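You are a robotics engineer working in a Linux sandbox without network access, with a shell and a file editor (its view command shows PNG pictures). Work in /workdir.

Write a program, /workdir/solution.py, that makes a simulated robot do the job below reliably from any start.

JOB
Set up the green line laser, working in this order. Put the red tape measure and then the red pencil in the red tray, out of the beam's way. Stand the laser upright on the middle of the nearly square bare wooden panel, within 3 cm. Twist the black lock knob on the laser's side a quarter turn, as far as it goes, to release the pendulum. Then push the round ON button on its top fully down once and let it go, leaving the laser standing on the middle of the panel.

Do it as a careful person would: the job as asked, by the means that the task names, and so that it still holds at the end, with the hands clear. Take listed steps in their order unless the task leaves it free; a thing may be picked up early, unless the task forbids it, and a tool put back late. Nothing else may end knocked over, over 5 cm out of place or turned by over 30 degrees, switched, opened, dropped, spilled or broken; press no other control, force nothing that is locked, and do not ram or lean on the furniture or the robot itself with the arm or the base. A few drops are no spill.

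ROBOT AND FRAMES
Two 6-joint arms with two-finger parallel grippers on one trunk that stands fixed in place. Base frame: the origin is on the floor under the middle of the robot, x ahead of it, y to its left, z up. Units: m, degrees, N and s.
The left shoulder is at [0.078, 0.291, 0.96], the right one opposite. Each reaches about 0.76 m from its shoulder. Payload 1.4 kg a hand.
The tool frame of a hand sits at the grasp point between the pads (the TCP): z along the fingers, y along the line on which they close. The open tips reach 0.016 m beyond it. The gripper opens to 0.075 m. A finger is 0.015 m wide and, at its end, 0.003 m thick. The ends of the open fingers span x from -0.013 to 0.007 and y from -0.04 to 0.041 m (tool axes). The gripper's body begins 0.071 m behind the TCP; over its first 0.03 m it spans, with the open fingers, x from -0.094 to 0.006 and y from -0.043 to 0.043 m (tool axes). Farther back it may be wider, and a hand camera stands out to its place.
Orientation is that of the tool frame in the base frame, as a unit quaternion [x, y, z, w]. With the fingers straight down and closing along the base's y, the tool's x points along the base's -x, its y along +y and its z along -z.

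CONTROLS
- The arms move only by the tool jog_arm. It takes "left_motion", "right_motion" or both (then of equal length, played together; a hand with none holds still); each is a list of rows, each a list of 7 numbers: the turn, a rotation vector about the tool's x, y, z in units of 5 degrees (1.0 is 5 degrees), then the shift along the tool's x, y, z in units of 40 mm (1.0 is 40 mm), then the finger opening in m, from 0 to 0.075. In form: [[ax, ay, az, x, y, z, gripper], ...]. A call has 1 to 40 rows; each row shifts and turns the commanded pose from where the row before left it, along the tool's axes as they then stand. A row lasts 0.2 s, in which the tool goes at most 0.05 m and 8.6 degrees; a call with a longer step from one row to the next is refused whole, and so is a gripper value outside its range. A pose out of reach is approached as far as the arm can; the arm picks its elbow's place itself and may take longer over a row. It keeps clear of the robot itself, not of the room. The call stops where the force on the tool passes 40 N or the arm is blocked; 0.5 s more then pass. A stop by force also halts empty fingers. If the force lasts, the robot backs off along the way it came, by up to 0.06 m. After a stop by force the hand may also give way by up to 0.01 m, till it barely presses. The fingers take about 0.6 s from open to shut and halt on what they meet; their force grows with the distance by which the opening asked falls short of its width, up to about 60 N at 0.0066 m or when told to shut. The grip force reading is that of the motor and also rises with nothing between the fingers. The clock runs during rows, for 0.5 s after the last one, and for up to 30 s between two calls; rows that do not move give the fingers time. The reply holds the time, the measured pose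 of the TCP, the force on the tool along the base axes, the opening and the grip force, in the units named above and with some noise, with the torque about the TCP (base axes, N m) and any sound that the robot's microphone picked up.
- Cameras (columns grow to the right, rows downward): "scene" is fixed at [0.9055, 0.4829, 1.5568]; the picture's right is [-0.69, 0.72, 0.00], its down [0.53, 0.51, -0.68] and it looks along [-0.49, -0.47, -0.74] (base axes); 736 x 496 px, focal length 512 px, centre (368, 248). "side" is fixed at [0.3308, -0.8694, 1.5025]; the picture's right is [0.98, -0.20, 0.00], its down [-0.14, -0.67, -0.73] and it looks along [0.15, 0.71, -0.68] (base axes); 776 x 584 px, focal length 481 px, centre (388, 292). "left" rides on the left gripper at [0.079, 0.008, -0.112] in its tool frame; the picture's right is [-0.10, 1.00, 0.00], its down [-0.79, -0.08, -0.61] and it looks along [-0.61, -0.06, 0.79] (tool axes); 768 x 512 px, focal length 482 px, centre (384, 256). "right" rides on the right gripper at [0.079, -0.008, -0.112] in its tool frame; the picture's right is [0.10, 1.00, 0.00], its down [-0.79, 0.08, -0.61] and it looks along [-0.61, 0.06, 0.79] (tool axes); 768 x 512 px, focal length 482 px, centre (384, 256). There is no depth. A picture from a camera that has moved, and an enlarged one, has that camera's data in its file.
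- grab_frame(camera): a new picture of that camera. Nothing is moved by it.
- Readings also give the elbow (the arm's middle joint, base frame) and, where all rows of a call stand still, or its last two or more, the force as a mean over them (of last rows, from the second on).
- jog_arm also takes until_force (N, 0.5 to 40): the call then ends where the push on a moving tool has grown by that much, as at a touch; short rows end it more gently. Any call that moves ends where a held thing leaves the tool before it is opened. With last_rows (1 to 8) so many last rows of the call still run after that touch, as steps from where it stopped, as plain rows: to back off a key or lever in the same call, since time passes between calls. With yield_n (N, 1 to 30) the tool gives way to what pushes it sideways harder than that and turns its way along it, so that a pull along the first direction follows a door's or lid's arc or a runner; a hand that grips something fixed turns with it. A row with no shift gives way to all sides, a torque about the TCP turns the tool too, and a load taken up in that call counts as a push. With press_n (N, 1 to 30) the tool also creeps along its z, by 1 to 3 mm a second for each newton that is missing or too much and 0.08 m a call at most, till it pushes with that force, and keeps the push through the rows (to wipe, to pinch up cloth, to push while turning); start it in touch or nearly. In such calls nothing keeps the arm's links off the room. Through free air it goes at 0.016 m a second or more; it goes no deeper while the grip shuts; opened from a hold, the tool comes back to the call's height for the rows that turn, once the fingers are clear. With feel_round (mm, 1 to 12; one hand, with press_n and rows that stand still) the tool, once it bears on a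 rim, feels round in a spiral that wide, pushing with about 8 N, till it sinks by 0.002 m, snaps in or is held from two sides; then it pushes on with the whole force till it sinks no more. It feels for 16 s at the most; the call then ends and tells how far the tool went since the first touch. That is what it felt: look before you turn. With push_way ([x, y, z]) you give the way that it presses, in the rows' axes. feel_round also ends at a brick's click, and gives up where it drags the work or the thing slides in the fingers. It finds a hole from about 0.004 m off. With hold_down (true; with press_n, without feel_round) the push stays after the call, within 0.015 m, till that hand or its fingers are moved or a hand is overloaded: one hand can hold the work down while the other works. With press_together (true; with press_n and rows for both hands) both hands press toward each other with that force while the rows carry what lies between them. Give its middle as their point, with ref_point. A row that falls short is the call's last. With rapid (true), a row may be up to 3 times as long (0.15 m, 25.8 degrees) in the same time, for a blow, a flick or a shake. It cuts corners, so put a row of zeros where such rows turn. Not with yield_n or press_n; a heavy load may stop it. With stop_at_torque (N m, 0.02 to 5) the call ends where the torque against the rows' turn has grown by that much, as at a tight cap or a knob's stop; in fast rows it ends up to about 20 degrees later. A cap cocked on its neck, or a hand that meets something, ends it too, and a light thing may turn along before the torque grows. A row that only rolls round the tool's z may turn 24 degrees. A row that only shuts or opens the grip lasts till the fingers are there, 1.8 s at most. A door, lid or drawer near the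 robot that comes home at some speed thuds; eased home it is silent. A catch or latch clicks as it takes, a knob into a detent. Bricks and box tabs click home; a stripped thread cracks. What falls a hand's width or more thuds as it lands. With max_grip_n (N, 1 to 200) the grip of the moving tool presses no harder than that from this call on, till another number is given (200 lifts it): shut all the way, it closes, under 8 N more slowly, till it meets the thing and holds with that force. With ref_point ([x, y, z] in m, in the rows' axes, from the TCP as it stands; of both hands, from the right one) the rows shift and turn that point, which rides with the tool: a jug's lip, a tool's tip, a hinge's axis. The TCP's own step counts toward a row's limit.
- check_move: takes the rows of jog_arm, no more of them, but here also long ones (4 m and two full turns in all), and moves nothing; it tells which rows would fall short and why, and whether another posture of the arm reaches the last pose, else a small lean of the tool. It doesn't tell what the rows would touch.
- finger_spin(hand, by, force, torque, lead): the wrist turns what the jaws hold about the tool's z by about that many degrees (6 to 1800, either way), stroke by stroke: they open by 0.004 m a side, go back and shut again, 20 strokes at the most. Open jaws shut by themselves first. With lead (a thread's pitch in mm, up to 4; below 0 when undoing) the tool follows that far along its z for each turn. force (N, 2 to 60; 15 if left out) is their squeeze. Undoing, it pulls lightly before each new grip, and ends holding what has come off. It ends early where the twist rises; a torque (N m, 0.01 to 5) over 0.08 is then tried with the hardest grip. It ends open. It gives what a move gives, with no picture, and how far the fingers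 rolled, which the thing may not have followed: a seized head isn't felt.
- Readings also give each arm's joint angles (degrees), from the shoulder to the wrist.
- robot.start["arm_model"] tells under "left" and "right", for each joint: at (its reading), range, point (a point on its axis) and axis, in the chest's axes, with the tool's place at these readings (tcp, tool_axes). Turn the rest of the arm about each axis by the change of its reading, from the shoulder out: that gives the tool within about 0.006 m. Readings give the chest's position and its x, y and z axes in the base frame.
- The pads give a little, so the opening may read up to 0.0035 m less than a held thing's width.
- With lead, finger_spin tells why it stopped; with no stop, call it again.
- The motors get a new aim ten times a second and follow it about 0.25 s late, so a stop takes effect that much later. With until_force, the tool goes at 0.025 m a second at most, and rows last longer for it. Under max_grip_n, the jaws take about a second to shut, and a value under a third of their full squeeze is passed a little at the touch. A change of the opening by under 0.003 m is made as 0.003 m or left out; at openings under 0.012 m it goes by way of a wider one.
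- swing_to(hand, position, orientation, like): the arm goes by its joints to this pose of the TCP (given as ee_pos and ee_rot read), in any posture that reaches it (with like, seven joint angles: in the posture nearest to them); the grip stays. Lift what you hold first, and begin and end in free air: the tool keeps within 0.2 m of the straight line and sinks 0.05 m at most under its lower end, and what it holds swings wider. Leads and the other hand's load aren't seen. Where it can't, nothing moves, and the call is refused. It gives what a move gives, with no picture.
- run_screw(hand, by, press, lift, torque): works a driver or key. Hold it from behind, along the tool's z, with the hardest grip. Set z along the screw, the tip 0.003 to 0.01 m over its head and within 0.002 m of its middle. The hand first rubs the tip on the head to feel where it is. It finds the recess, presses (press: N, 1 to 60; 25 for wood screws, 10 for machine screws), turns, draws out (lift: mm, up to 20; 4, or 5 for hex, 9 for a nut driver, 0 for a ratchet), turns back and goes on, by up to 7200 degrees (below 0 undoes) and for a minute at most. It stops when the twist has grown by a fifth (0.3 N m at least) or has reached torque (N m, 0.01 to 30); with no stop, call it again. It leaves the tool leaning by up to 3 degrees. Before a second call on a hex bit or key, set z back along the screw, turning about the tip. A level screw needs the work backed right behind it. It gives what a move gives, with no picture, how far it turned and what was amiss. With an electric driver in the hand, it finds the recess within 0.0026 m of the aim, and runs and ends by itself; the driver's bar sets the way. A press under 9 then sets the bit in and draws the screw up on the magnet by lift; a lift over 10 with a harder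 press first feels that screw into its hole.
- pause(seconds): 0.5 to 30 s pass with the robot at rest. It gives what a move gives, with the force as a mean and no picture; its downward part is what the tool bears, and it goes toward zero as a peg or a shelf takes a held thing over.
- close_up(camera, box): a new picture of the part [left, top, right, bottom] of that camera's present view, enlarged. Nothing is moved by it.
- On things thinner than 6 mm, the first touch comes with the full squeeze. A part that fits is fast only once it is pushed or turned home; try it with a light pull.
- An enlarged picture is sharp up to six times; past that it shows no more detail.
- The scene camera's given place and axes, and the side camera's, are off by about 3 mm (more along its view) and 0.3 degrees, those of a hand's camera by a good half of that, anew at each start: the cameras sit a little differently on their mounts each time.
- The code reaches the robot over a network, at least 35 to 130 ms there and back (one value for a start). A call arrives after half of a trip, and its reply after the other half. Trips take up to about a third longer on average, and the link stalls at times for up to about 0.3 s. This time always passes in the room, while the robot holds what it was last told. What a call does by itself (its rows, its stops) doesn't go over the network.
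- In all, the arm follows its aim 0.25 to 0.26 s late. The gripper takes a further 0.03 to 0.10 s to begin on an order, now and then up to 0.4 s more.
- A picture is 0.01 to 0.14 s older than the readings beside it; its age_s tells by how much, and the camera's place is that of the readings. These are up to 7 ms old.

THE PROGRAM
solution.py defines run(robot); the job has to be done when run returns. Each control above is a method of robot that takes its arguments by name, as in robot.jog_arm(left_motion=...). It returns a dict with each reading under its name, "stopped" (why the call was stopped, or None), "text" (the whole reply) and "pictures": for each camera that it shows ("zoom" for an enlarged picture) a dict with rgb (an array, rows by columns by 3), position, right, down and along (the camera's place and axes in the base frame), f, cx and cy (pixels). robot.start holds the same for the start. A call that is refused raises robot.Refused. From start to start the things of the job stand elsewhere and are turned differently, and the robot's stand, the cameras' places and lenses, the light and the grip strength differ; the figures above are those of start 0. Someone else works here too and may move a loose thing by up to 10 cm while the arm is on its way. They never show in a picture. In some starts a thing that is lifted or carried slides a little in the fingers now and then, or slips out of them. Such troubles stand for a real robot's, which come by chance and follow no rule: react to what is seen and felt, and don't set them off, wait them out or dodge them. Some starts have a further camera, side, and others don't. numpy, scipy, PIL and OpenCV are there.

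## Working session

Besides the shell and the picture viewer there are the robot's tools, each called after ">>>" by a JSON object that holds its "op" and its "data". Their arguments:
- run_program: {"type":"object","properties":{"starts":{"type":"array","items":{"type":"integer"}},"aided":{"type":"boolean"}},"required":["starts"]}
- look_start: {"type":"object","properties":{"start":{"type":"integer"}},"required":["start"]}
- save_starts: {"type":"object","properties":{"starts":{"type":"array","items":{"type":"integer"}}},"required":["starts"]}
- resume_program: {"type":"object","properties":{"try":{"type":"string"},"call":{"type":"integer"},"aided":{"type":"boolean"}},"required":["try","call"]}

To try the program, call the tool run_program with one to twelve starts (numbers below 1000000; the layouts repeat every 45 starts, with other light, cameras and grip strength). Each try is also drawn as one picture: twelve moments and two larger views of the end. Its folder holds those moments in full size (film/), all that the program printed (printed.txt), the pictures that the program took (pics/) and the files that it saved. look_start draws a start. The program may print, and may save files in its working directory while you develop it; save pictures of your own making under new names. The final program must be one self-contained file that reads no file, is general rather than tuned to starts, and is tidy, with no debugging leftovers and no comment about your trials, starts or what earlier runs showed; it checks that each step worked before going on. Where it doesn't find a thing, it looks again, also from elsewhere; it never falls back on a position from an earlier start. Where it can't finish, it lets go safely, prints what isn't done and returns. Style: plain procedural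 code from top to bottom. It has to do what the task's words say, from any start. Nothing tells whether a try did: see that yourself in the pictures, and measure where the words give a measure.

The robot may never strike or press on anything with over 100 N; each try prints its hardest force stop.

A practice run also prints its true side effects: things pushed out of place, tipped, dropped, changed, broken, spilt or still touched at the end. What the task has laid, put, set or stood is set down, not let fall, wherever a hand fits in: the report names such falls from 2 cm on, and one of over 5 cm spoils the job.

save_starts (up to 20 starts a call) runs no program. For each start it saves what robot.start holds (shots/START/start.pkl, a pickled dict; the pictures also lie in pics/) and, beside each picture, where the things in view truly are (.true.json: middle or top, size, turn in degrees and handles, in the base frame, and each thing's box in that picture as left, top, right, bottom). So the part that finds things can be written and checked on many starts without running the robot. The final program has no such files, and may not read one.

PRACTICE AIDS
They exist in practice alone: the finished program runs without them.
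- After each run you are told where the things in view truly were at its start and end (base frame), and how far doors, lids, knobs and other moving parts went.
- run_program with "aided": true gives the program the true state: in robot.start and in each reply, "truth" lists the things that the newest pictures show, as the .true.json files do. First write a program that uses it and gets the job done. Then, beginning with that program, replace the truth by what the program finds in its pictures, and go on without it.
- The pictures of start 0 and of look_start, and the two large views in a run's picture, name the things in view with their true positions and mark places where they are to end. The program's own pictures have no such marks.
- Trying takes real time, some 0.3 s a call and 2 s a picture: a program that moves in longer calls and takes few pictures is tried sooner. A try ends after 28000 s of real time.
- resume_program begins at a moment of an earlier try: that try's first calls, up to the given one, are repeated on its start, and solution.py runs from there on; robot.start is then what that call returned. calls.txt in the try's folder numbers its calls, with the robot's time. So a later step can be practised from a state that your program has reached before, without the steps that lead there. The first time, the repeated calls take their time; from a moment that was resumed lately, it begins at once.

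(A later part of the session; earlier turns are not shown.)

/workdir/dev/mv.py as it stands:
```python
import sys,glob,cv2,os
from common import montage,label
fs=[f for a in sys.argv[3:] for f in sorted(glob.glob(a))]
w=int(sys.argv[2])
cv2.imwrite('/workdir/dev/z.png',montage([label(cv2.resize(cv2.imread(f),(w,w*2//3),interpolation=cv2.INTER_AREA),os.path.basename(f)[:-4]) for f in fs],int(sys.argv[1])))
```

```bash
cd /workdir; cat dev/parts/f_steps.py
```

```text
# ---------------------------------------------------------------- looking and getting about

GOOD_MATCH = {"tray": 0.45, "panel": 0.45, "laser": 0.55, "tape": 0.75, "pencil": 0.6}
SURE_MATCH = 0.85
FAIR_MATCH = 0.4
HEIGHT_SPREAD = {"tray": 0.004, "panel": 0.004, "laser": 0.001, "tape": 0.002, "pencil": 0}


def travel(arm, goal):
    """Go to a posture by the joints, with shoulder, elbow and wrist raised enough to pass over everything."""
    for rise in np.linspace(0, 1, 21):
        leg = np.linspace(arm.joints + arm.offsets, goal, 12)
        leg[:, 1:4] += rise * (RAISED - leg[:, 1:4])
        lowest = placed(forward(arm.name, leg), hand_points(OPEN))[..., 2].min()
        if lowest > BENCH_Z + CLUTTER_HEIGHT and body_gap(arm, leg).min() > 0.015:
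            break
    return jog(arm, [leg[0], leg[-1], goal], pace=0.035)


def park(job, but=None):
    for arm in job.arms.values():
        if arm is not but and np.abs(arm.joints + arm.offsets - PARKED[arm.name]).max() > 10:
            travel(arm, PARKED[arm.name])


def survey(job, arm, target):
    """Look at a place from three very different postures, which calibrates the hand."""
    park(job, but=arm)
    x, y, _ = target - SHOULDERS[arm.name]
    heading = np.degrees(np.arctan2(y, x))
    views = []
    for posture in ((-12, 22, 92, 55, 0, -55), (0, 14, 106, 28, 0, 0), (12, 28, 82, 60, 0, 55)):
        travel(arm, np.array(posture) + (heading, 0, 0, 0, 0, 0))
        views.append(hand_view(job, arm))
    return views


def fixed_view(job, camera, picture):
    view = view_of(picture, job.casts[camera])
    view.pose[:3, 3] += job.cameras[camera]
    view.clear = ~filled(view, np.eye(4), SHOULDER_PLATE)
    return view


def snapshot(job, camera):
    return fixed_view(job, camera, job.robot.grab_frame(camera=camera)["pictures"][camera])


def close_view(job, camera, name, pose):
    """An enlarged picture of a thing's place from a fixed camera."""
    view = view_of(job.robot.start["pictures"][camera])
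    size = np.array(view.clear.shape[::-1])
    pixels = hull_of(view, pose, THINGS[name].body)
    half = size * np.clip(0.7 * (np.ptp(pixels, axis=0) / size).max(), 0.1, 0.5)
    middle = np.clip((pixels.min(0) + pixels.max(0)) / 2, half, size - half)
    box = np.r_[np.ceil(middle - half), np.floor(middle + half)].astype(int)
    return fixed_view(job, camera, job.robot.close_up(camera=camera, box=box.tolist())["pictures"]["zoom"])


def measure(job, view, name, pose):
    """Fit a thing that rests near this pose: (match, pose).

    Its height is left free, as the camera's distance is uncertain; it is then moved along the ray onto its support.
    """
    match, fit = refine(view, name, job.known, resting(job.known, name, pose),
                        (0.02, 0.02, HEIGHT_SPREAD[name], 0, 0, 10))
    height = fit[2, 3]  # dev
    if name == "laser":
        for guess in leaning(job.known, pose):
            rival, tilted = refine(view, name, job.known, guess, (0.02, 0.02, 0.003, 6, 6, 10))
            if rival > match + 0.1 * (tilt_of(fit) < 5) and tilt_of(tilted) > 5:
                match, fit = rival, tilted
                print('LEANING', tilt_of(fit).round(1), fit[2, 3].round(4))  # dev
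    else:
        middle, z = THINGS[name].body[:, 2].mean(), support_z(job.known, name, *fit[:2, 3])
        x, y, _ = on_level(view, project(view, lifted(fit, middle)[:3, 3]), z + middle)
        fit = standing(x, y, z, yaw_of(fit))
    print('confirm', name, 'f%.0f' % view.f, round(match, 2), (twist_between(pose, fit) * [1000, 1000, 1000, 1, 1, 1]).round(1)[[0, 1, 2, 5]], fit[:2, 3].round(4), round(height, 4), yaw_of(fit).round(1))  # dev
    return match, fit


def look_at(job, camera, name, pose):
    return measure(job, close_view(job, camera, name, pose), name, pose)


def align_side_camera(job):
    """Shift the side camera so that it sees the things where the scene camera does."""
    views = [snapshot(job, camera) for camera in job.cameras]
    gaps = []
    for name, pose in job.known.items():
        (scene_match, scene), (side_match, side) = (measure(job, view, name, pose) for view in views)
        if min(scene_match, side_match) > GOOD_MATCH[name]:
            gaps.append(np.r_[(scene - side)[:2, 3], 0])
    print('align', np.round(np.array(gaps) * 1000).tolist())  # dev
    if gaps:
        job.cameras["side"] = np.median(gaps, 0)


def accept(job, name, fits):
    """Note the first sure fit of a thing, or else the best that is good enough. Tells whether there is one."""
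    best = GOOD_MATCH[name]
    for match, pose in fits:
        if match > best:
            best, job.known[name] = match, pose
        if best > SURE_MATCH:
            break
    return best > GOOD_MATCH[name]


def find_from_afar(job, name):
    park(job)
    return accept(job, name, (look_at(job, camera, name, pose) for camera in job.cameras
                              for _, pose in search(snapshot(job, camera), name, job.known)[:2]))


def find_by_hand(job, name):
    for arm, bearing in product(job.arms.values(), (0, -40)):
        target = placed(standing(*SHOULDERS[arm.name], bearing), [[1, 0, 0]])[0]
        if accept(job, name, (measure(job, view, name, pose) for view in survey(job, arm, target)
                              for _, pose in search(view, name, job.known)[:1])):
            return True
    return False


def move_contents(job, name, last):
    """Note that a tape measure which lay in the tray has gone along with it."""
    if name == "tray" and "tape" in job.known and lies_over({name: last}, name, *job.known["tape"][:2, 3]):
        turned = wrapped(2 * (yaw_of(job.known[name]) - yaw_of(last))) / 2
        now = standing(*job.known[name][:3, 3], yaw_of(last) + turned)
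        job.known["tape"] = now @ np.linalg.inv(last) @ job.known["tape"]


def find(job, name):
    """Look for a thing where it was, then everywhere with the fixed cameras, then with the hands' cameras."""
    last = job.known.pop(name, None)
    still_there = last is not None and accept(job, name, [look_at(job, "scene", name, last)])
    if not (still_there or find_from_afar(job, name) or find_by_hand(job, name)):
        raise GiveUp(f"the {name} is nowhere to be seen")
    if last is not None:
        move_contents(job, name, last)


def has_moved(job, name):
    """Look at the tray or the panel again, with the arms where they are, and note if it has been moved."""
    last = job.known[name]
    fits = [look_at(job, "scene", name, last)]
    if fits[0][0] < SURE_MATCH:
        fits += [look_at(job, camera, name, pose) for camera in job.cameras
                 for _, pose in search(snapshot(job, camera), name, job.known)[:1] if 0.012 < apart(pose, last) < 0.15]
    match, pose = max(fits, key=first_of)
    if match < GOOD_MATCH[name] or apart(pose, last) < 0.012:
        return False
    print('MOVED', name)  # dev
    job.known[name] = pose
    move_contents(job, name, last)
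    return True


def spot(job, arm, name):
    """Measure a thing from the hand: the view, or None if the thing isn't about where it was thought to be."""
    view = hand_view(job, arm)
    match, pose = measure(job, view, name, job.known[name])
    if name == "pencil" and match < SURE_MATCH:
        # Its long sides fit anywhere along their line.
        rivals = [measure(job, view, name, guess) for guess in pose @ shift((-0.09, -0.05, 0.05, 0.09), 0, 0)]
        match, pose = max([(match, pose)] + [fit for fit in rivals if fit[0] > match + 0.1], key=first_of)
    if match < FAIR_MATCH:
        return None
    change = twist_between(job.known[name], pose)
    job.known[name] = pose
    return view if np.linalg.norm(change[:3]) < 0.025 and np.linalg.norm(change[3:]) < 15 else None


def back_out(arm, distance):
    relax(arm)
    glide(arm, backed(tool_pose(arm), distance), 0.01)


def approach(job, arm, name, aim, far, near, opening):
    """Close in on a tool pose that is given in the thing's frame, from far to near behind it.

    The thing is measured anew on the way. Gives the last view, or None if it has moved or the way is blocked.
    """
    park(job, but=arm)
    arm.opening = OPEN
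    planned = job.known[name] @ aim
    if travel(arm, posture_for(arm, backed(planned, far))) and spot(job, arm, name):
        view = glide(arm, job.known[name] @ backed(aim, near + 0.015)) and spot(job, arm, name)
        view = view and glide(arm, job.known[name] @ backed(aim, near)) and spot(job, arm, name)
        if view:
            set_fingers(arm, opening)
            if settle(arm, job.known[name] @ backed(aim, near), (0.003, 0.001 if opening == OPEN else 0.002, 0.003)):
                return view
        back_out(arm, 0.04)
    note_failure(arm, planned)
    return None


# ---------------------------------------------------------------- taking and putting

AWKWARD = 1.9
LARGE_SLIDE = 0.02
LEG_LENGTH, LEG_TURN = 0.024, 30
# Where the fingertips start, on the thing's side toward the arm, how far they go away from the arm, and their tilts.
SHOVES = {"pencil": ((0.045, -0.022, 0.0005), -0.1, range(10, 51, 5)), "laser": ((0.047, -0.026, 0.025), 0.05, (50,))}
DESTINATION = {"tape": "tray", "pencil": "tray", "laser": "panel"}
WIDTH = {"tape": (0.061, 0.073), "pencil": (0.004, 0.016), "laser": (0.063, 0.073), "fin": (0.004, 0.0105)}


def clear_distance(name, grip):
    """How far back along the tool the fingers are just clear of the thing."""
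    distances = np.arange(0.02, 0.15, 0.004)
    gaps = gap_to(name, np.eye(4), placed(backed(grip, distances), np.r_[hand_points(0), hand_points(OPEN)]))
    return distances[np.argmax(gaps > 0.006)]


def is_holding(arm, name):
    return arm.opening == 0 and WIDTH[name][0] < arm.width < WIDTH[name][1]


def pinch(arm, name, aim):
    """Move in and shut the fingers. Tells whether they hold the thing; if not, they are opened and drawn back."""
    start, opening = tool_pose(arm), arm.opening
    if glide(arm, aim, 0.006) and miss_of(arm, aim)[2] > -0.008 and settle(arm, aim, (0.003, 0.002, 0.002), tries=2):
        set_fingers(arm, 0)
        print('width', name, arm.width, (miss_of(arm, aim) * 1000).round(1))  # dev
        if is_holding(arm, name):
            return True
        set_fingers(arm, opening)
    print('pinch failed', (miss_of(arm, aim) * 1000).round(1))  # dev
    back_out(arm, miss_of(arm, start)[2] + 0.02)
    note_failure(arm, aim)
    return False


def check_hold(job, name, plan):
    """Whether the thing is still well held. The laser is looked at, to allow for a small slide in the fingers."""
    if name != "laser" or not is_holding(plan.arm, name):
        return is_holding(plan.arm, name)
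    view = hand_view(job, plan.arm)
    tool = tool_pose(plan.arm)
    expected = tool @ np.linalg.inv(plan.hold)
    fits = [refine(view, name, job.known, lifted(expected, -slide), (0.002, 0.01, 0.015, 8, 1.5, 1.5))
            for slide in (0, 0.015, 0.035)]
    match, pose = max(fits, key=lambda fit: fit[0] - 4 * np.linalg.norm((fit[1] - expected)[:3, 3]))
    print('hold', round(match, 2), (twist_between(expected, pose) * [1000, 1000, 1000, 1, 1, 1]).round(1), plan.arm.width)  # dev
    if match > FAIR_MATCH:
        plan.hold = np.linalg.inv(pose) @ tool
    return plan.hold[2, 3] - plan.aim[2, 3] < LARGE_SLIDE


def retreat(job, name, plan, path):
    """Take the held thing back along the path it came by, to where it can be set down."""
    clear = 0
    if name == "laser":
        if (tool_pose(plan.arm) @ np.linalg.inv(plan.hold))[2, 3] < BENCH_Z + PANEL_HEIGHT / 2:
            return
        edge_gaps = np.abs(gap_to("panel", job.known["panel"], path[:, None, :3, 3] * (1, 1, 0)))
        clear = np.flatnonzero(edge_gaps > 0.06).max(initial=0)
    if clear < len(path) - 1:
        follow(plan.arm, path[clear:][::-1] @ plan.hold, 0.02)


def convey(job, name, plan, path):
    """Take the held thing along a path. Tells whether it got through; if not, it is where it can be set down.

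    The laser is looked at every few centimetres: if it slid down, it would drag on the bench or catch the panel.
    """
    arm = plan.arm
    legs = max(apart(path[0], path[-1]) / LEG_LENGTH, abs(plan.route[0]) / LEG_TURN, 1) if name == "laser" else 1
    stride = int(np.ceil((len(path) - 1) / legs))
    for start in range(0, len(path) - 1, stride):
        tools = path[:start + stride + 1] @ plan.hold
        settle(arm, tools[start], 0.004)
        free = is_holding(arm, name) and follow(arm, tools[start + 1:], 0.02)
        if check_hold(job, name, plan) and free:
            continue
        if is_holding(arm, name):
            if not free:
                note_failure(arm, tool_pose(arm))
            retreat(job, name, plan, path[:apart(tools, tool_pose(arm)).argmin() + 1])
        return False
    return True


def carry(job, name, plan):
    """Lift the held thing and carry it to above its goal. Tells whether it is there and still well held."""
    arm = plan.arm
    path = carry_path(job, name, job.known[name] @ plan.aim @ np.linalg.inv(plan.hold), plan.goal, plan.route)
    top = path[0] @ plan.hold
    low = lifted(top, 0.6 * (tool_pose(arm) - top)[2, 3])
    if not follow(arm, [low, top], 0.008) or not check_hold(job, name, plan):
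        return False
    for _ in range(3):
        if not convey(job, name, plan, path):
            return False
        if not has_moved(job, DESTINATION[name]):
            break
        _, _, plan.goal, plan.route = best_route(job, arm, name, path[-1:], plan.hold[None], np.zeros(1),
                                                 *plan.goals_for(job, name))
        path = carry_path(job, name, path[-1], plan.goal, plan.route)
    print('carried', arm.width, (miss_of(arm, path[-1] @ plan.hold) * 1000).round(1))  # dev
    settle(arm, path[-1] @ plan.hold, 0.003)
    return is_holding(arm, name)


def put_down(name, plan):
    """Lower the thing till it bears its own weight. Tells whether it was held up to then."""
    arm, goal = plan.arm, plan.goal @ plan.hold
    lowered = glide(arm, lifted(goal, 0.012), 0.01) and glide(arm, lifted(goal, -0.004), 0.004)
    arrived = lowered and is_holding(arm, name)
    print('down', (twist_between(goal, tool_pose(arm)) * [1000, 1000, 1000, 1, 1, 1]).round(1), arm.reply[arm.name + "_wrist_force"], arm.width)  # dev
    relax(arm)
    print('relaxed', (twist_between(goal, tool_pose(arm)) * [1000, 1000, 1000, 1, 1, 1]).round(1), arm.reply[arm.name + "_wrist_force"])  # dev
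    return arrived


def shove(job, name):
    """Turn a thing that is too far for a good grip, by pushing one end with the shut fingers. False if it can't."""
    pose, ((x, y, z), stroke, tilts) = job.known[name], SHOVES[name]
    arm = min(job.arms.values(), key=lambda arm: apart(shift(*SHOULDERS[arm.name]), pose))
    shoulder = placed(np.linalg.inv(pose), [SHOULDERS[arm.name]])[0, :2]
    place = np.sign(shoulder) * (x, y)
    bearing, tilt = combinations((-20, 0, 20), tilts).T
    frames = standing(*place, z, np.degrees(np.arctan2(*(place - shoulder)[::-1])) + bearing)
    aims = frames @ shift([[0], [stroke]], 0, 0) @ pointing(0, tilt) @ shift(-0.006, 0, -0.015)
    costs = (strain_of(arm, pose @ aims) + hazard_of(job.known, pose @ aims, 0, (name,))).sum(0)
    costs += (bearing / 20) ** 2 + (tilt / 40) ** 2
    start, end = aims[:, costs.argmin()]
    print('shove', name, costs.min().round(1), bearing[costs.argmin()], tilt[costs.argmin()])  # dev
    if costs.min() > UNFIT or np.linalg.norm(shoulder) < 0.45:
        return False
    if approach(job, arm, name, start, hover_distance(pose @ start), clear_distance(name, start) + 0.01, 0):
        job.shoves[name] -= 1
        pose = job.known[name]
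        if glide(arm, pose @ start, 0.006) and settle(arm, pose @ start, 0.003, tries=1):
            glide(arm, pose @ end, 0.008)
        print('shoved', (twist_between(pose @ end, tool_pose(arm)) * 1000)[:3].round(1), arm.reply[arm.name + "_wrist_force"])  # dev
        back_out(arm, 0.08)
    return True


def lower_to_rest(arm):
    """Lower what the hand holds till it rests on something."""
    for _ in range(12):
        goal = lifted(tool_pose(arm), -0.015)
        if not glide(arm, goal, 0.005) or tool_pose(arm)[2, 3] > goal[2, 3] + 0.008:
            break
    relax(arm)


def move(job, name, plan):
    """One go at carrying out a plan to move a thing. Tells whether the thing was lifted."""
    arm = plan.arm
    print('plan', name, arm.name, round(plan.cost, 1), round(plan.taking, 1), plan.route.round(2), plan.goal[:3, 3].round(3))  # dev
    if plan.taking > AWKWARD and job.shoves.get(name) and shove(job, name):
        return False
    if plan.cost > UNFIT:
        raise GiveUp(f"the {name} is out of reach")
    far, near = hover_distance(job.known[name] @ plan.aim), clear_distance(name, plan.aim)
    if not approach(job, arm, name, plan.aim, far, near, OPENING[name]):
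        return False
    if not pinch(arm, name, job.known[name] @ plan.aim):
        return False
    if not (carry(job, name, plan) and put_down(name, plan)) and is_holding(arm, name):
        lower_to_rest(arm)
    job.known[name] = tool_pose(arm) @ np.linalg.inv(plan.hold)
    set_fingers(arm, OPENING[name])
    glide(arm, backed(tool_pose(arm), near + 0.02) if name == "laser" else lifted(tool_pose(arm), 0.06), 0.01)
    return True


# ---------------------------------------------------------------- the steps

TRIES = 12
CENTRED, NEARLY_CENTRED = 0.015, 0.022
CLEAR_RIDGE = 0.6


def lies_in_tray(job, arm, name):
    """Whether a thing that has just left the hand is in the tray."""
    if name == "tape":
        if not spot(job, arm, name):
            find(job, name)
        return lies_over(job.known, "tray", *job.known[name][:2, 3])
    if apart(job.known[name], job.known["tray"]) > 0.18:
        return False
    set_fingers(arm, OPEN)
    views = [hand_view(job, arm)]
    park(job)
    find(job, "tray")
    tray = job.known["tray"]
    views += [close_view(job, camera, "tray", tray) for camera in job.cameras]
    return any(ridge_in_tray(view, tray) > CLEAR_RIDGE for view in views) or not find_from_afar(job, name)


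def stow(job, name):
    """Put a thing in the tray."""
    for _ in range(TRIES):
        find(job, "tray")
        find(job, name)
        plan = plan_move(job, name, tray_goals)
        if move(job, name, plan) and lies_in_tray(job, plan.arm, name):
            return
    raise GiveUp(f"the {name} could not be put in the tray")


def stand_laser(job, tolerance, for_twist=False):
    """See that the laser stands on the middle of the panel; for a twist, with its knob toward a hand."""
    for _ in range(TRIES):
        park(job)
        find(job, "panel")
        find(job, "laser")
        centred = apart(job.known["laser"], job.known["panel"]) < tolerance
        print('off centre', apart(job.known["laser"], job.known["panel"]).round(4))  # dev
        if centred and not for_twist:
            return
        plan = plan_move(job, "laser", twist_goals if for_twist else panel_goals)
        if centred and twist_costs(job, job.known["laser"][None]).min() < min(plan.cost + MOVE_COST, UNFIT):
            return
        move(job, "laser", plan)
    raise GiveUp("the laser could not be stood on the middle of the panel")


def twist_knob(job):
    """One go at twisting the knob to its stop. Tells whether it is seen there."""
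    costs = twist_costs(job, job.known["laser"][None])[:, 0]
    hand, choice = np.unravel_index(costs.argmin(), costs.shape)
    arm, grip = job.arms[HANDS[hand]], knob_grips()[0][choice]
    print('twist', arm.name, choice, costs.min())  # dev
    view = approach(job, arm, "laser", KNOB @ turn("y", LOCKED) @ grip, 0.065, 0.022, 0.026)
    if not view:
        return False
    knob, angle = job.known["laser"] @ KNOB, np.clip(fin_angle(view, job.known["laser"]), LOCKED, FREE)
    print('fin', angle)  # dev
    if angle > LOCKED + 5:
        follow(arm, backed(knob @ turn("y", np.linspace(LOCKED, angle, 20)) @ grip, 0.022))
    path = knob @ turn("y", np.linspace(angle, FREE + 6, 20)) @ grip
    if not pinch(arm, "fin", path[0]):
        return False
    follow(arm, path[1:], 0.012)
    print('turned', (twist_between(path[-1], tool_pose(arm)) * [1000, 1000, 1000, 1, 1, 1]).round(1), arm.width, arm.reply[arm.name + "_wrist_force"], arm.reply[arm.name + "_moment"])  # dev
    set_fingers(arm, 0.03)
    back_out(arm, 0.045)
    set_fingers(arm, OPEN)
    view = spot(job, arm, "laser")
    print('fin', view and fin_angle(view, job.known["laser"]))  # dev
    if view and abs(fin_angle(view, job.known["laser"]) - FREE) < 5:
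        return True
    note_failure(arm, path[-1])
    return False


def push_button(job):
    """One go at pushing the button down. Tells whether it has clicked or the lamp has come on."""
    yaw, tilt = combinations(range(0, 360, 15), range(0, 46, 5)).T
    grips = BUTTON @ pointing(yaw, tilt) @ shift(-np.minimum(0.0004 * tilt, 0.005), 0, -0.015)
    tools = job.known["laser"] @ grips
    costs = np.array([strain_of(arm, tools) + strain_of(arm, backed(tools, 0.05)) + (tilt / 25) ** 2
                      + hazard_of(job.known, tools, OPEN, ("laser",)) for arm in job.arms.values()])
    hand, choice = np.unravel_index(costs.argmin(), costs.shape)
    arm, grip = job.arms[HANDS[hand]], grips[choice]
    print('press', arm.name, yaw[choice], tilt[choice], costs.min())  # dev
    if not approach(job, arm, "laser", lifted(grip, 0.01), 0.05, 0.008, 0):
        return False
    touch = job.known["laser"] @ grip
    glide(arm, lifted(touch, 0.008), 0.006)
    settle(arm, lifted(touch, 0.008), (0.0015, 0.0015, 0.003))
    arm.clicks = 0
    glide(arm, lifted(touch, -0.012), 0.004)
    for _ in range(3):
        clicked = arm.clicks > 0
        print('pushed', clicked, (twist_between(touch, tool_pose(arm)) * [1000, 1000, 1000, 1, 1, 1]).round(1), arm.reply[arm.name + "_wrist_force"])  # dev
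        glide(arm, lifted(tool_pose(arm), -0.006), 0.004)
        if clicked:
            break
    print('pushed', arm.clicks, (twist_between(touch, tool_pose(arm)) * [1000, 1000, 1000, 1, 1, 1]).round(1), arm.reply[arm.name + "_wrist_force"])  # dev
    relax(arm)
    glide(arm, lifted(touch, 0.035), 0.01)
    set_fingers(arm, OPEN)
    if arm.clicks:
        return True
    note_failure(arm, touch)
    views = [spot(job, arm, "laser")]
    park(job)
    find(job, "laser")
    views += [close_view(job, camera, "laser", job.known["laser"]) for camera in job.cameras]
    return any(view and lamp_is_lit(view, job.known["laser"]) for view in views)


def free_pendulum(job):
    for _ in range(TRIES):
        if twist_knob(job):
            return
        stand_laser(job, NEARLY_CENTRED, for_twist=True)
    raise GiveUp("the knob could not be twisted")


def switch_on(job):
    for _ in range(TRIES):
        stand_laser(job, NEARLY_CENTRED)
        if push_button(job):
            return
    raise GiveUp("the button could not be pushed")


def get_bearings(job):
    """Find the things, and bring the cameras and the hands to agree on where they are."""
    for name in THINGS:
        find(job, name)
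    if "side" in job.cameras:
        align_side_camera(job)
    job.laser_home = job.known["laser"]
    map_cloth(job)
    survey(job, job.arms["left"], (job.known["laser"] + job.known["panel"])[:3, 3] / 2)
    survey(job, job.arms["right"], job.known["tape"][:3, 3])


def let_go(job):
    """Set down whatever a hand still holds, and take both hands away."""
    for arm in job.arms.values():
        if arm.opening == 0 and arm.width > WIDTH["pencil"][0]:
            lower_to_rest(arm)
            set_fingers(arm, min(arm.width + 0.02, OPEN))
            back_out(arm, 0.06)
    park(job)


def run(robot):
    pictures = robot.start["pictures"]
    job = SimpleNamespace(robot=robot, known={}, cloth=None, shoves=dict.fromkeys(SHOVES, 2),
                          arms={hand: new_arm(robot, hand) for hand in HANDS},
                          casts={camera: cast_of(picture) for camera, picture in pictures.items()},
                          cameras={camera: np.zeros(3) for camera in ("scene", "side") if camera in pictures})
    to_do = ["tape measure in the tray", "pencil in the tray", "laser on the panel", "knob twisted",
             "button pushed", "laser left on the middle of the panel"]
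    try:
        get_bearings(job)
        stow(job, "tape")
        to_do.pop(0)
        stow(job, "pencil")
        to_do.pop(0)
        stand_laser(job, CENTRED, for_twist=True)
        to_do.pop(0)
        free_pendulum(job)
        to_do.pop(0)
        switch_on(job)
        to_do.pop(0)
        stand_laser(job, NEARLY_CENTRED)
    except (GiveUp, robot.Refused) as trouble:
        print(f"Stopped, as {trouble}. Not done: {', '.join(to_do)}.")  # say
        let_go(job)
```

```bash
cd /workdir/dev; export OMP_NUM_THREADS=1; ls ../runs/036_start414/film; python mv.py 3 640 ../runs/036_start414/film/07_101s.png ../runs/036_start414/pics/094_right.png ../runs/036_start414/pics/106_zoom.png ../runs/036_start414/pics/107_scene.png ../runs/036_start414/pics/109_side.png ../runs/036_start414/pics/110_zoom.png; sed -n 78,100p ../runs/036_start414/calls.txt | cut -c1-250
```

```text
00_0s.png
01_7s.png
02_8s.png
03_22s.png
04_43s.png
05_60s.png
06_85s.png
07_101s.png
08_118s.png
09_137s.png
10_168s.png
11_198s.png
78 90.2 s jog_arm
79 91.0 s jog_arm
80 91.1 s grab_frame
81 93.3 s jog_arm
82 94.1 s jog_arm
83 95.5 s jog_arm
84 96.3 s jog_arm
85 97.8 s jog_arm
86 101.0 s jog_arm
87 109.9 s jog_arm
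88 110.8 s jog_arm
89 110.9 s close_up
90 111.1 s grab_frame
91 111.3 s close_up
92 111.5 s grab_frame
93 111.9 s close_up
94 112.8 s jog_arm
95 115.8 s jog_arm
96 117.5 s jog_arm
97 118.5 s jog_arm
98 120.1 s jog_arm
99 122.7 s jog_arm
100 124.3 s jog_arm
```

View /workdir/dev/z.png

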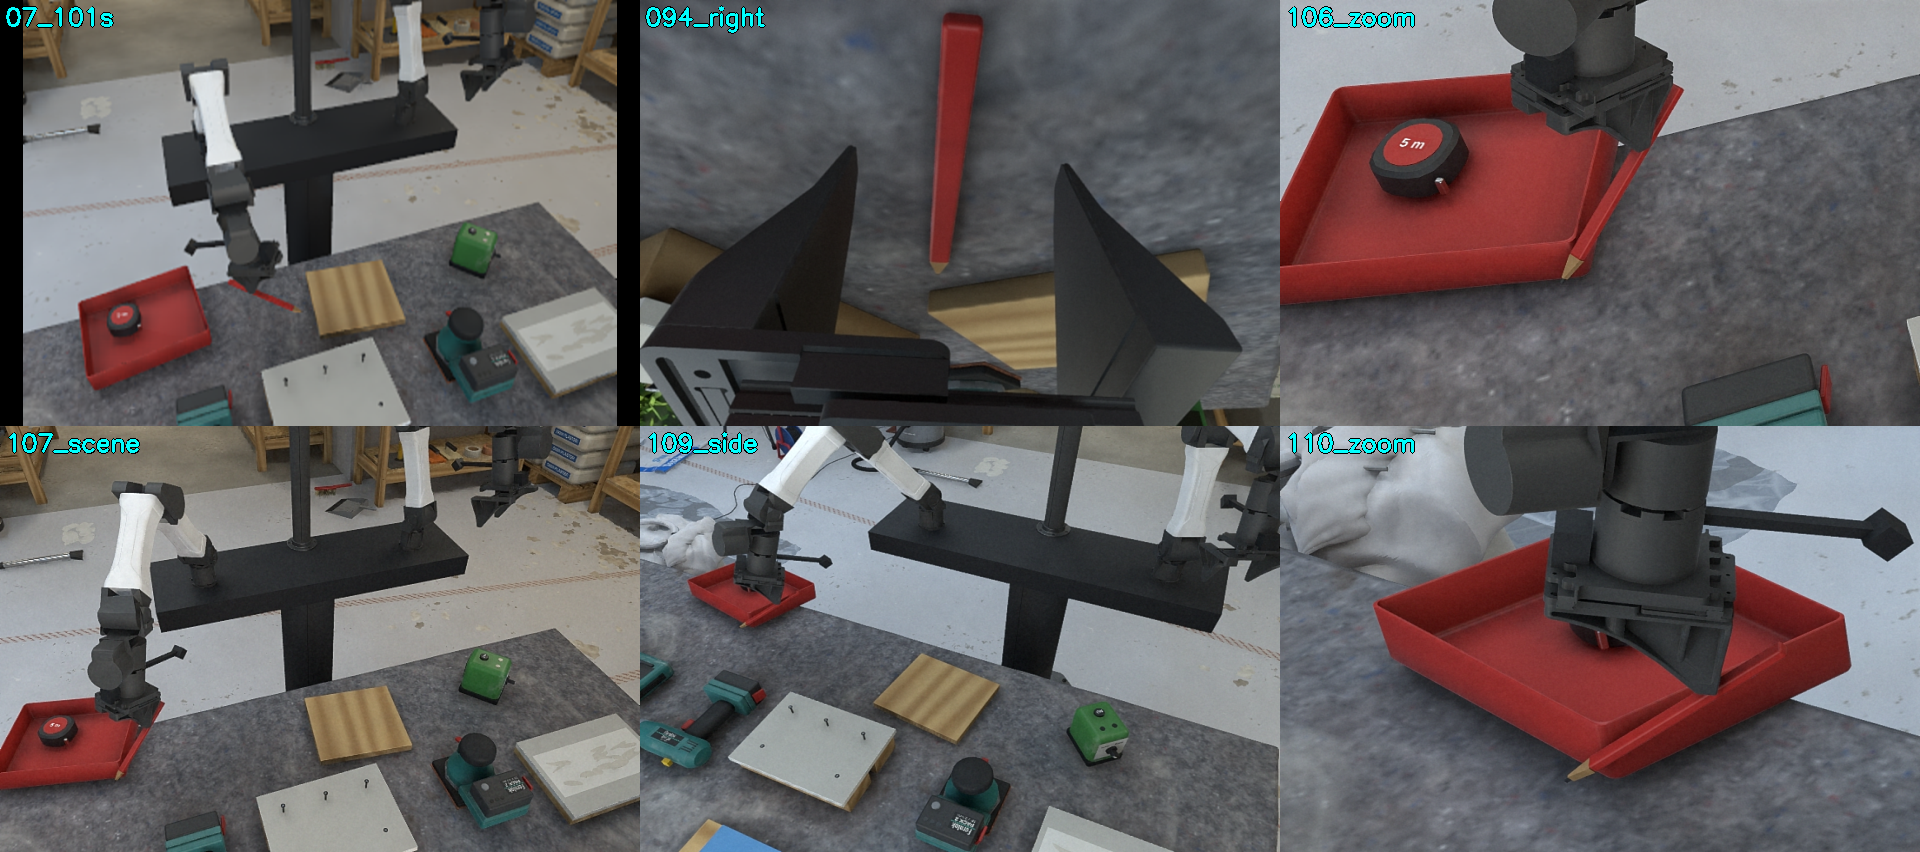

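```bash
cd /workdir; cat dev/parts/e_plan.py
```

```text
# ---------------------------------------------------------------- choosing how to take and put things

CLUTTER_HEIGHT = 0.125
UNFIT = 20
MOVE_COST = 1.5
CARRY_HEIGHT = {"tape": 0.08, "pencil": 0.095, "laser": PANEL_HEIGHT + 0.027}
OPENING = {"tape": OPEN, "laser": OPEN, "pencil": 0.034}
THING_POINTS = {"tape": discs(0, 0, (0.01,), 0.038)[::2],
                "laser": combinations((-0.035, 0.035), (-0.06, 0.045), (0.03,)),
                "pencil": combinations(np.linspace(-0.096, 0.096, 9), (0,), (0.005,))}
HAND_POINTS = np.r_[combinations((-0.094, -0.045, 0.006), (-0.05, 0, 0.05), (-0.071, -0.1)),
                    combinations((0.067, 0.092), (-0.02, 0.02), (-0.1, -0.125)), combinations((0.04,), (0,), (-0.11,)),
                    combinations((-0.09, -0.005), (-0.035, 0.035), (-0.165, -0.2))]


def hand_points(opening):
    return np.r_[finger_points(opening), finger_points(opening) * (1, -1, 1), HAND_POINTS]


def pointing(yaw, tilt):
    """A tool that points down, and by tilt toward the bearing yaw."""
    return turn("z", yaw) @ turn("y", 180 - np.asarray(tilt))


def lifted(pose, height):
    return shift(0, 0, height) @ pose


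def backed(pose, distance):
    return pose @ shift(0, 0, -np.asarray(distance))


def plate_gap(points):
    """How near a set of points comes to the plate that bears the shoulders."""
    beyond = np.maximum(SHOULDER_PLATE.min(0) - points, points - SHOULDER_PLATE.max(0))
    return np.linalg.norm(np.maximum(beyond, 0), axis=-1).min(-1)


def body_gap(arm, postures):
    """The hand's gap to the plate: the smaller of the true one and the one that the robot reckons from its readings."""
    return plate_gap(placed(forward(arm.name, np.array([postures, postures - arm.offsets])), HAND_POINTS)).min(0)


def strain_of(arm, poses):
    """Cost of coming near the joints' limits, the robot's body, or a posture in which the hand has failed before."""
    postures = rough_postures(arm, poses)
    room = np.minimum(postures - LOWEST, HIGHEST - postures)
    gap = np.ones(poses.shape[:-2])
    close = poses[..., 0, 3] < 0.36
    gap[close] = body_gap(arm, postures[close])
    return (UNFIT * ((room.min(-1) < 0) | (gap < 0.004)) + (np.clip(1 - room / COMFORT, 0, 2) ** 2).sum(-1)
            + 3 * np.clip(1 - gap / 0.03, 0, None) ** 2 + 0.5 * likeness(postures, arm.failures, 12).sum(-1))


def note_failure(arm, pose):
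    print('failure noted')  # dev
    arm.failures = np.r_[arm.failures, [rough_postures(arm, pose)]]


def gap_to(name, pose, points):
    """How near a set of points comes to a thing. It may be within the tray's walls, but not astride one."""
    local = (points - pose[:3, 3]) @ pose[:3, :3]
    beside = (np.abs(local[..., :2]) - THINGS[name].size[:2]).max(-1)
    above = local[..., 2] - THINGS[name].size[2]
    sides = (beside, -beside - 0.008) if name == "tray" else (beside,)
    return np.max([np.maximum(side, above).min(-1) for side in sides], 0)


def crowding_of(known, points, leave_out=(), wanted=0.025):
    """Cost of bringing a set of points near the known things."""
    gap = np.min([gap_to(name, pose, points) for name, pose in known.items() if name not in leave_out], 0)
    return 3 * np.clip(1 - gap / wanted, 0, None) ** 2 + UNFIT / 4 * (gap < 0) * (1 - gap / 0.005)


def far_side(known):
    """The level direction across the row of things, away from the robot."""
    x, y, _ = known["panel"][:3, 3] - known["tray"][:3, 3]
    away = np.array([y, -x, 0]) / np.hypot(x, y)
    return away * np.sign(away @ known["panel"][:3, 3])


def hazard_of(known, poses, opening, leave_out):
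    """Cost of a hand near the known things, near the bench, or low over the far side, where other tools lie."""
    points = placed(poses, hand_points(opening))
    heights = points[..., 2] - BENCH_Z
    beyond = (points - poses[..., None, :3, 3]) @ far_side(known)
    clutter = (np.clip(CLUTTER_HEIGHT - heights, 0, None) * np.clip(beyond - 0.03, 0, None)).max(-1) / 0.003
    low = np.clip(1 - heights[..., -len(HAND_POINTS):].min(-1) / 0.04, 0, None)
    return crowding_of(known, points, leave_out) + clutter + 6 * low ** 2


def grips_of(name):
    """Ways to take a thing, in its frame: where to aim, how it is held once the fingers have shut, and a cost."""
    if name == "laser":
        ways = (-90, 90), (0,), range(-30, 61, 6), (0,), (0,), (0.043, 0.051)
    elif name == "tape":
        ways = (0, 90, 180, 270), (-12, 0, 12), range(-8, 57, 8), (0,), (0,), (0.006,)
    else:
        ways = (0, 180), (-15, 0, 15), range(0, 51, 10), (-0.05, -0.025, 0, 0.025, 0.05), (-0.006, 0, 0.006), (0,)
    yaw, skew, tilt, offset, aside, height = combinations(*ways).T
    place = shift(offset, 0, height - placed(pointing(0, tilt), finger_points(0))[..., 2].min(-1))
    cost = (((tilt - 15) / 50) ** 2 + (skew / 25) ** 2 + (offset / 0.06) ** 2 + (aside / 0.008) ** 2
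            + (height - height.min()) / 0.02)
    return shift(0, aside, 0) @ place @ pointing(yaw + skew, tilt), place @ pointing(yaw, tilt), cost


def hover_distance(poses):
    """How far back along the tool the fingers clear everything on the bench."""
    return (BENCH_Z + CLUTTER_HEIGHT + 0.025 - poses[..., 2, 3]) / -poses[..., 2, 2]


def carry_path(job, name, start, goal, route, count=25):
    """Level poses of a thing on its way. The route is its turn, made mostly late, and a bow up and off the robot."""
    part = np.linspace(0, 1, count)
    spin, bow = np.moveaxis(route[..., None], -2, 0)
    swerve = bow * np.sin(np.pi * (0.1 + 0.9 * part))
    x, y = (start[..., k, 3, None] * (1 - part) + goal[..., k, 3, None] * part + swerve * far_side(job.known)[k]
            for k in (0, 1))
    return standing(x, y, BENCH_Z + CARRY_HEIGHT[name] + swerve / 2, yaw_of(start)[..., None] + spin * part ** 1.3)


def route_costs(job, arm, name, starts, holds, goals):
    """The ways from each start to its goal and their costs, by way and start."""
    spin = wrapped(yaw_of(goals) - yaw_of(starts))
    routes = np.array([np.c_[spin - extra * np.sign(spin), np.full_like(spin, bow)]
                       for extra, bow in product((0, 360), (0, 0.04, 0.08))])
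    paths = carry_path(job, name, starts, goals, routes, 10)
    gap = plate_gap(placed(paths, THING_POINTS[name])).min(-1)
    return routes, (strain_of(arm, paths @ holds[:, None]).max(-1) + 6 * np.clip(1 - gap / 0.025, 0, None) ** 2
                    + ((routes / (200, 0.07)) ** 2).sum(-1))


def best_route(job, arm, name, starts, holds, costs, goals, goal_costs):
    """The cheapest pairing of a hold and a goal: (cost, index of the hold, goal, route)."""
    bounds = costs[:, None] + goal_costs + np.array([strain_of(arm, goals @ hold) for hold in holds])
    order = np.argsort(bounds, None)[:3000]
    best = (np.inf,)
    for first in range(0, len(order), 200):
        hold, goal = np.unravel_index(order[first:first + 200], bounds.shape)
        if bounds[hold[0], goal[0]] > best[0]:
            break
        routes, totals = route_costs(job, arm, name, starts[hold], holds[hold], goals[goal])
        totals += bounds[hold, goal] + hazard_of(job.known, goals[goal] @ holds[hold], OPENING[name], (name, "panel"))
        way, k = np.unravel_index(totals.argmin(), totals.shape)
        best = min(best, (totals[way, k], hold[k], goals[goal[k]], routes[way, k]), key=first_of)
    return best


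def plan_move(job, name, goals_for):
    """The best hand and grip to take a thing and put it at one of the goals that goals_for gives."""
    goals = goals_for(job, name)
    aims, holds, costs = grips_of(name)
    tools = job.known[name] @ aims
    starts = tools @ np.linalg.inv(holds)
    way_in = backed(tools, [[0], [0.015], [0.03], [0.06]])
    panel = {"panel": job.known["panel"]}
    costs = costs + (hazard_of(job.known, way_in, OPENING[name], (name, "panel"))
                     + crowding_of(panel, placed(way_in, hand_points(OPENING[name])), wanted=0.008)).max(0)
    # The shutting fingers swing the thing into line with them, which must not press it against another.
    swung, unswung = (crowding_of(job.known, placed(poses, THING_POINTS[name]), (name,), 0.015)
                      for poses in (starts, job.known[name]))
    costs += np.maximum(swung - unswung, 0)
    plans = []
    for arm in job.arms.values():
        taking = costs + strain_of(arm, tools) + strain_of(arm, backed(tools, hover_distance(tools))) / 2
        few = np.argsort(taking + strain_of(arm, lifted(tools, CARRY_HEIGHT[name])))[:60]
        cost, k, goal, route = best_route(job, arm, name, starts[few], holds[few], taking[few], *goals)
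        plans.append(SimpleNamespace(cost=cost, arm=arm, aim=aims[few[k]], hold=holds[few[k]], goal=goal, route=route,
                                     taking=taking[few[k]], goals_for=goals_for))
    return min(plans, key=lambda plan: plan.cost)


def tray_goals(job, name):
    """Places in the tray and their costs; the tape measure goes to one side, to leave the pencil room."""
    x, y, yaw = combinations(np.linspace(-0.06, 0.06, 7), np.linspace(-0.055, 0.055, 11), range(0, 360, 15)).T
    goals = job.known["tray"] @ standing(x, y, TRAY_FLOOR, yaw)
    costs = crowding_of(job.known, placed(goals, THING_POINTS[name]), (name,), 0.02)
    if name == "tape":
        costs += (np.clip(0.035 - np.abs(y), 0, None) / 0.02) ** 2 + (np.clip(0.05 - np.abs(x), 0, None) / 0.06) ** 2
    keep = costs < costs.min() + 2
    return goals[keep], costs[keep]


def knob_grips():
    """Tool poses that pinch the knob's fin, in the frame of the upright fin, and their costs."""
    side, tilt = combinations((1, -1), range(30, 73, 6)).T
    tools = pointing(90 * side, tilt * side)
    reach = placed(tools, FINGERTIP)[..., 1].max(-1)
    level = placed(tools, [[0, 0, 0.007]])[:, 0, 2]
    return shift(0, 0.001 - reach, -level) @ tools, ((tilt - 62) / 40) ** 2 + 0.5 * (side < 0)


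def twist_costs(job, lasers):
    """Costs of twisting the knob, by arm, pose of the laser and grip."""
    grips, costs = knob_grips()
    tools = (lasers @ KNOB)[:, None, None] @ turn("y", np.linspace(LOCKED, FREE + 10, 5)) @ grips[:, None]
    tools = np.concatenate([tools, backed(tools[:, :, [0, -1]], 0.06)], 2)
    costs = costs + hazard_of(job.known, tools, 0.02, ("laser",)).max(-1)
    return np.array([costs + 2 * strain_of(arm, tools).max(-1) for arm in job.arms.values()])


def panel_goals(job, name):
    """The middle of the panel, at every turn and at no cost."""
    yaws = np.arange(0, 360, 7.5)
    return standing(*job.known["panel"][:2, 3], BENCH_Z + PANEL_HEIGHT, yaws), np.zeros(len(yaws))


def twist_goals(job, name):
    """Where to stand the laser, and the cost of getting from there to a twist of its knob on the panel.

    It may take several holds to turn the knob toward a hand; the laser's old place serves for changing hold.
    """
    middle, _ = panel_goals(job, name)
    aside = standing(*job.laser_home[:2, 3] - 0.02 * far_side(job.known)[:2], BENCH_Z, yaw_of(middle))
    goals = np.r_[middle, aside]
    costs = np.r_[twist_costs(job, middle).min((0, 2)), np.full(len(aside), np.inf)]
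    detour = np.repeat([0, 2 * MOVE_COST], len(middle))
    _, holds, grip_costs = grips_of(name)
    tools = lifted(goals, 0.03) @ holds[:, None]
    handling = grip_costs[:, None] / 2 + hazard_of(job.known, goals @ holds[:, None], OPEN, (name, "panel"))
    handling = np.concatenate([handling + 1.5 * strain_of(arm, tools) for arm in job.arms.values()])
    for _ in range(3):
        onward = (handling + costs).min(1, keepdims=True)
        costs = np.minimum(costs, MOVE_COST + detour + (handling + onward).min(0))
    return goals, costs
```

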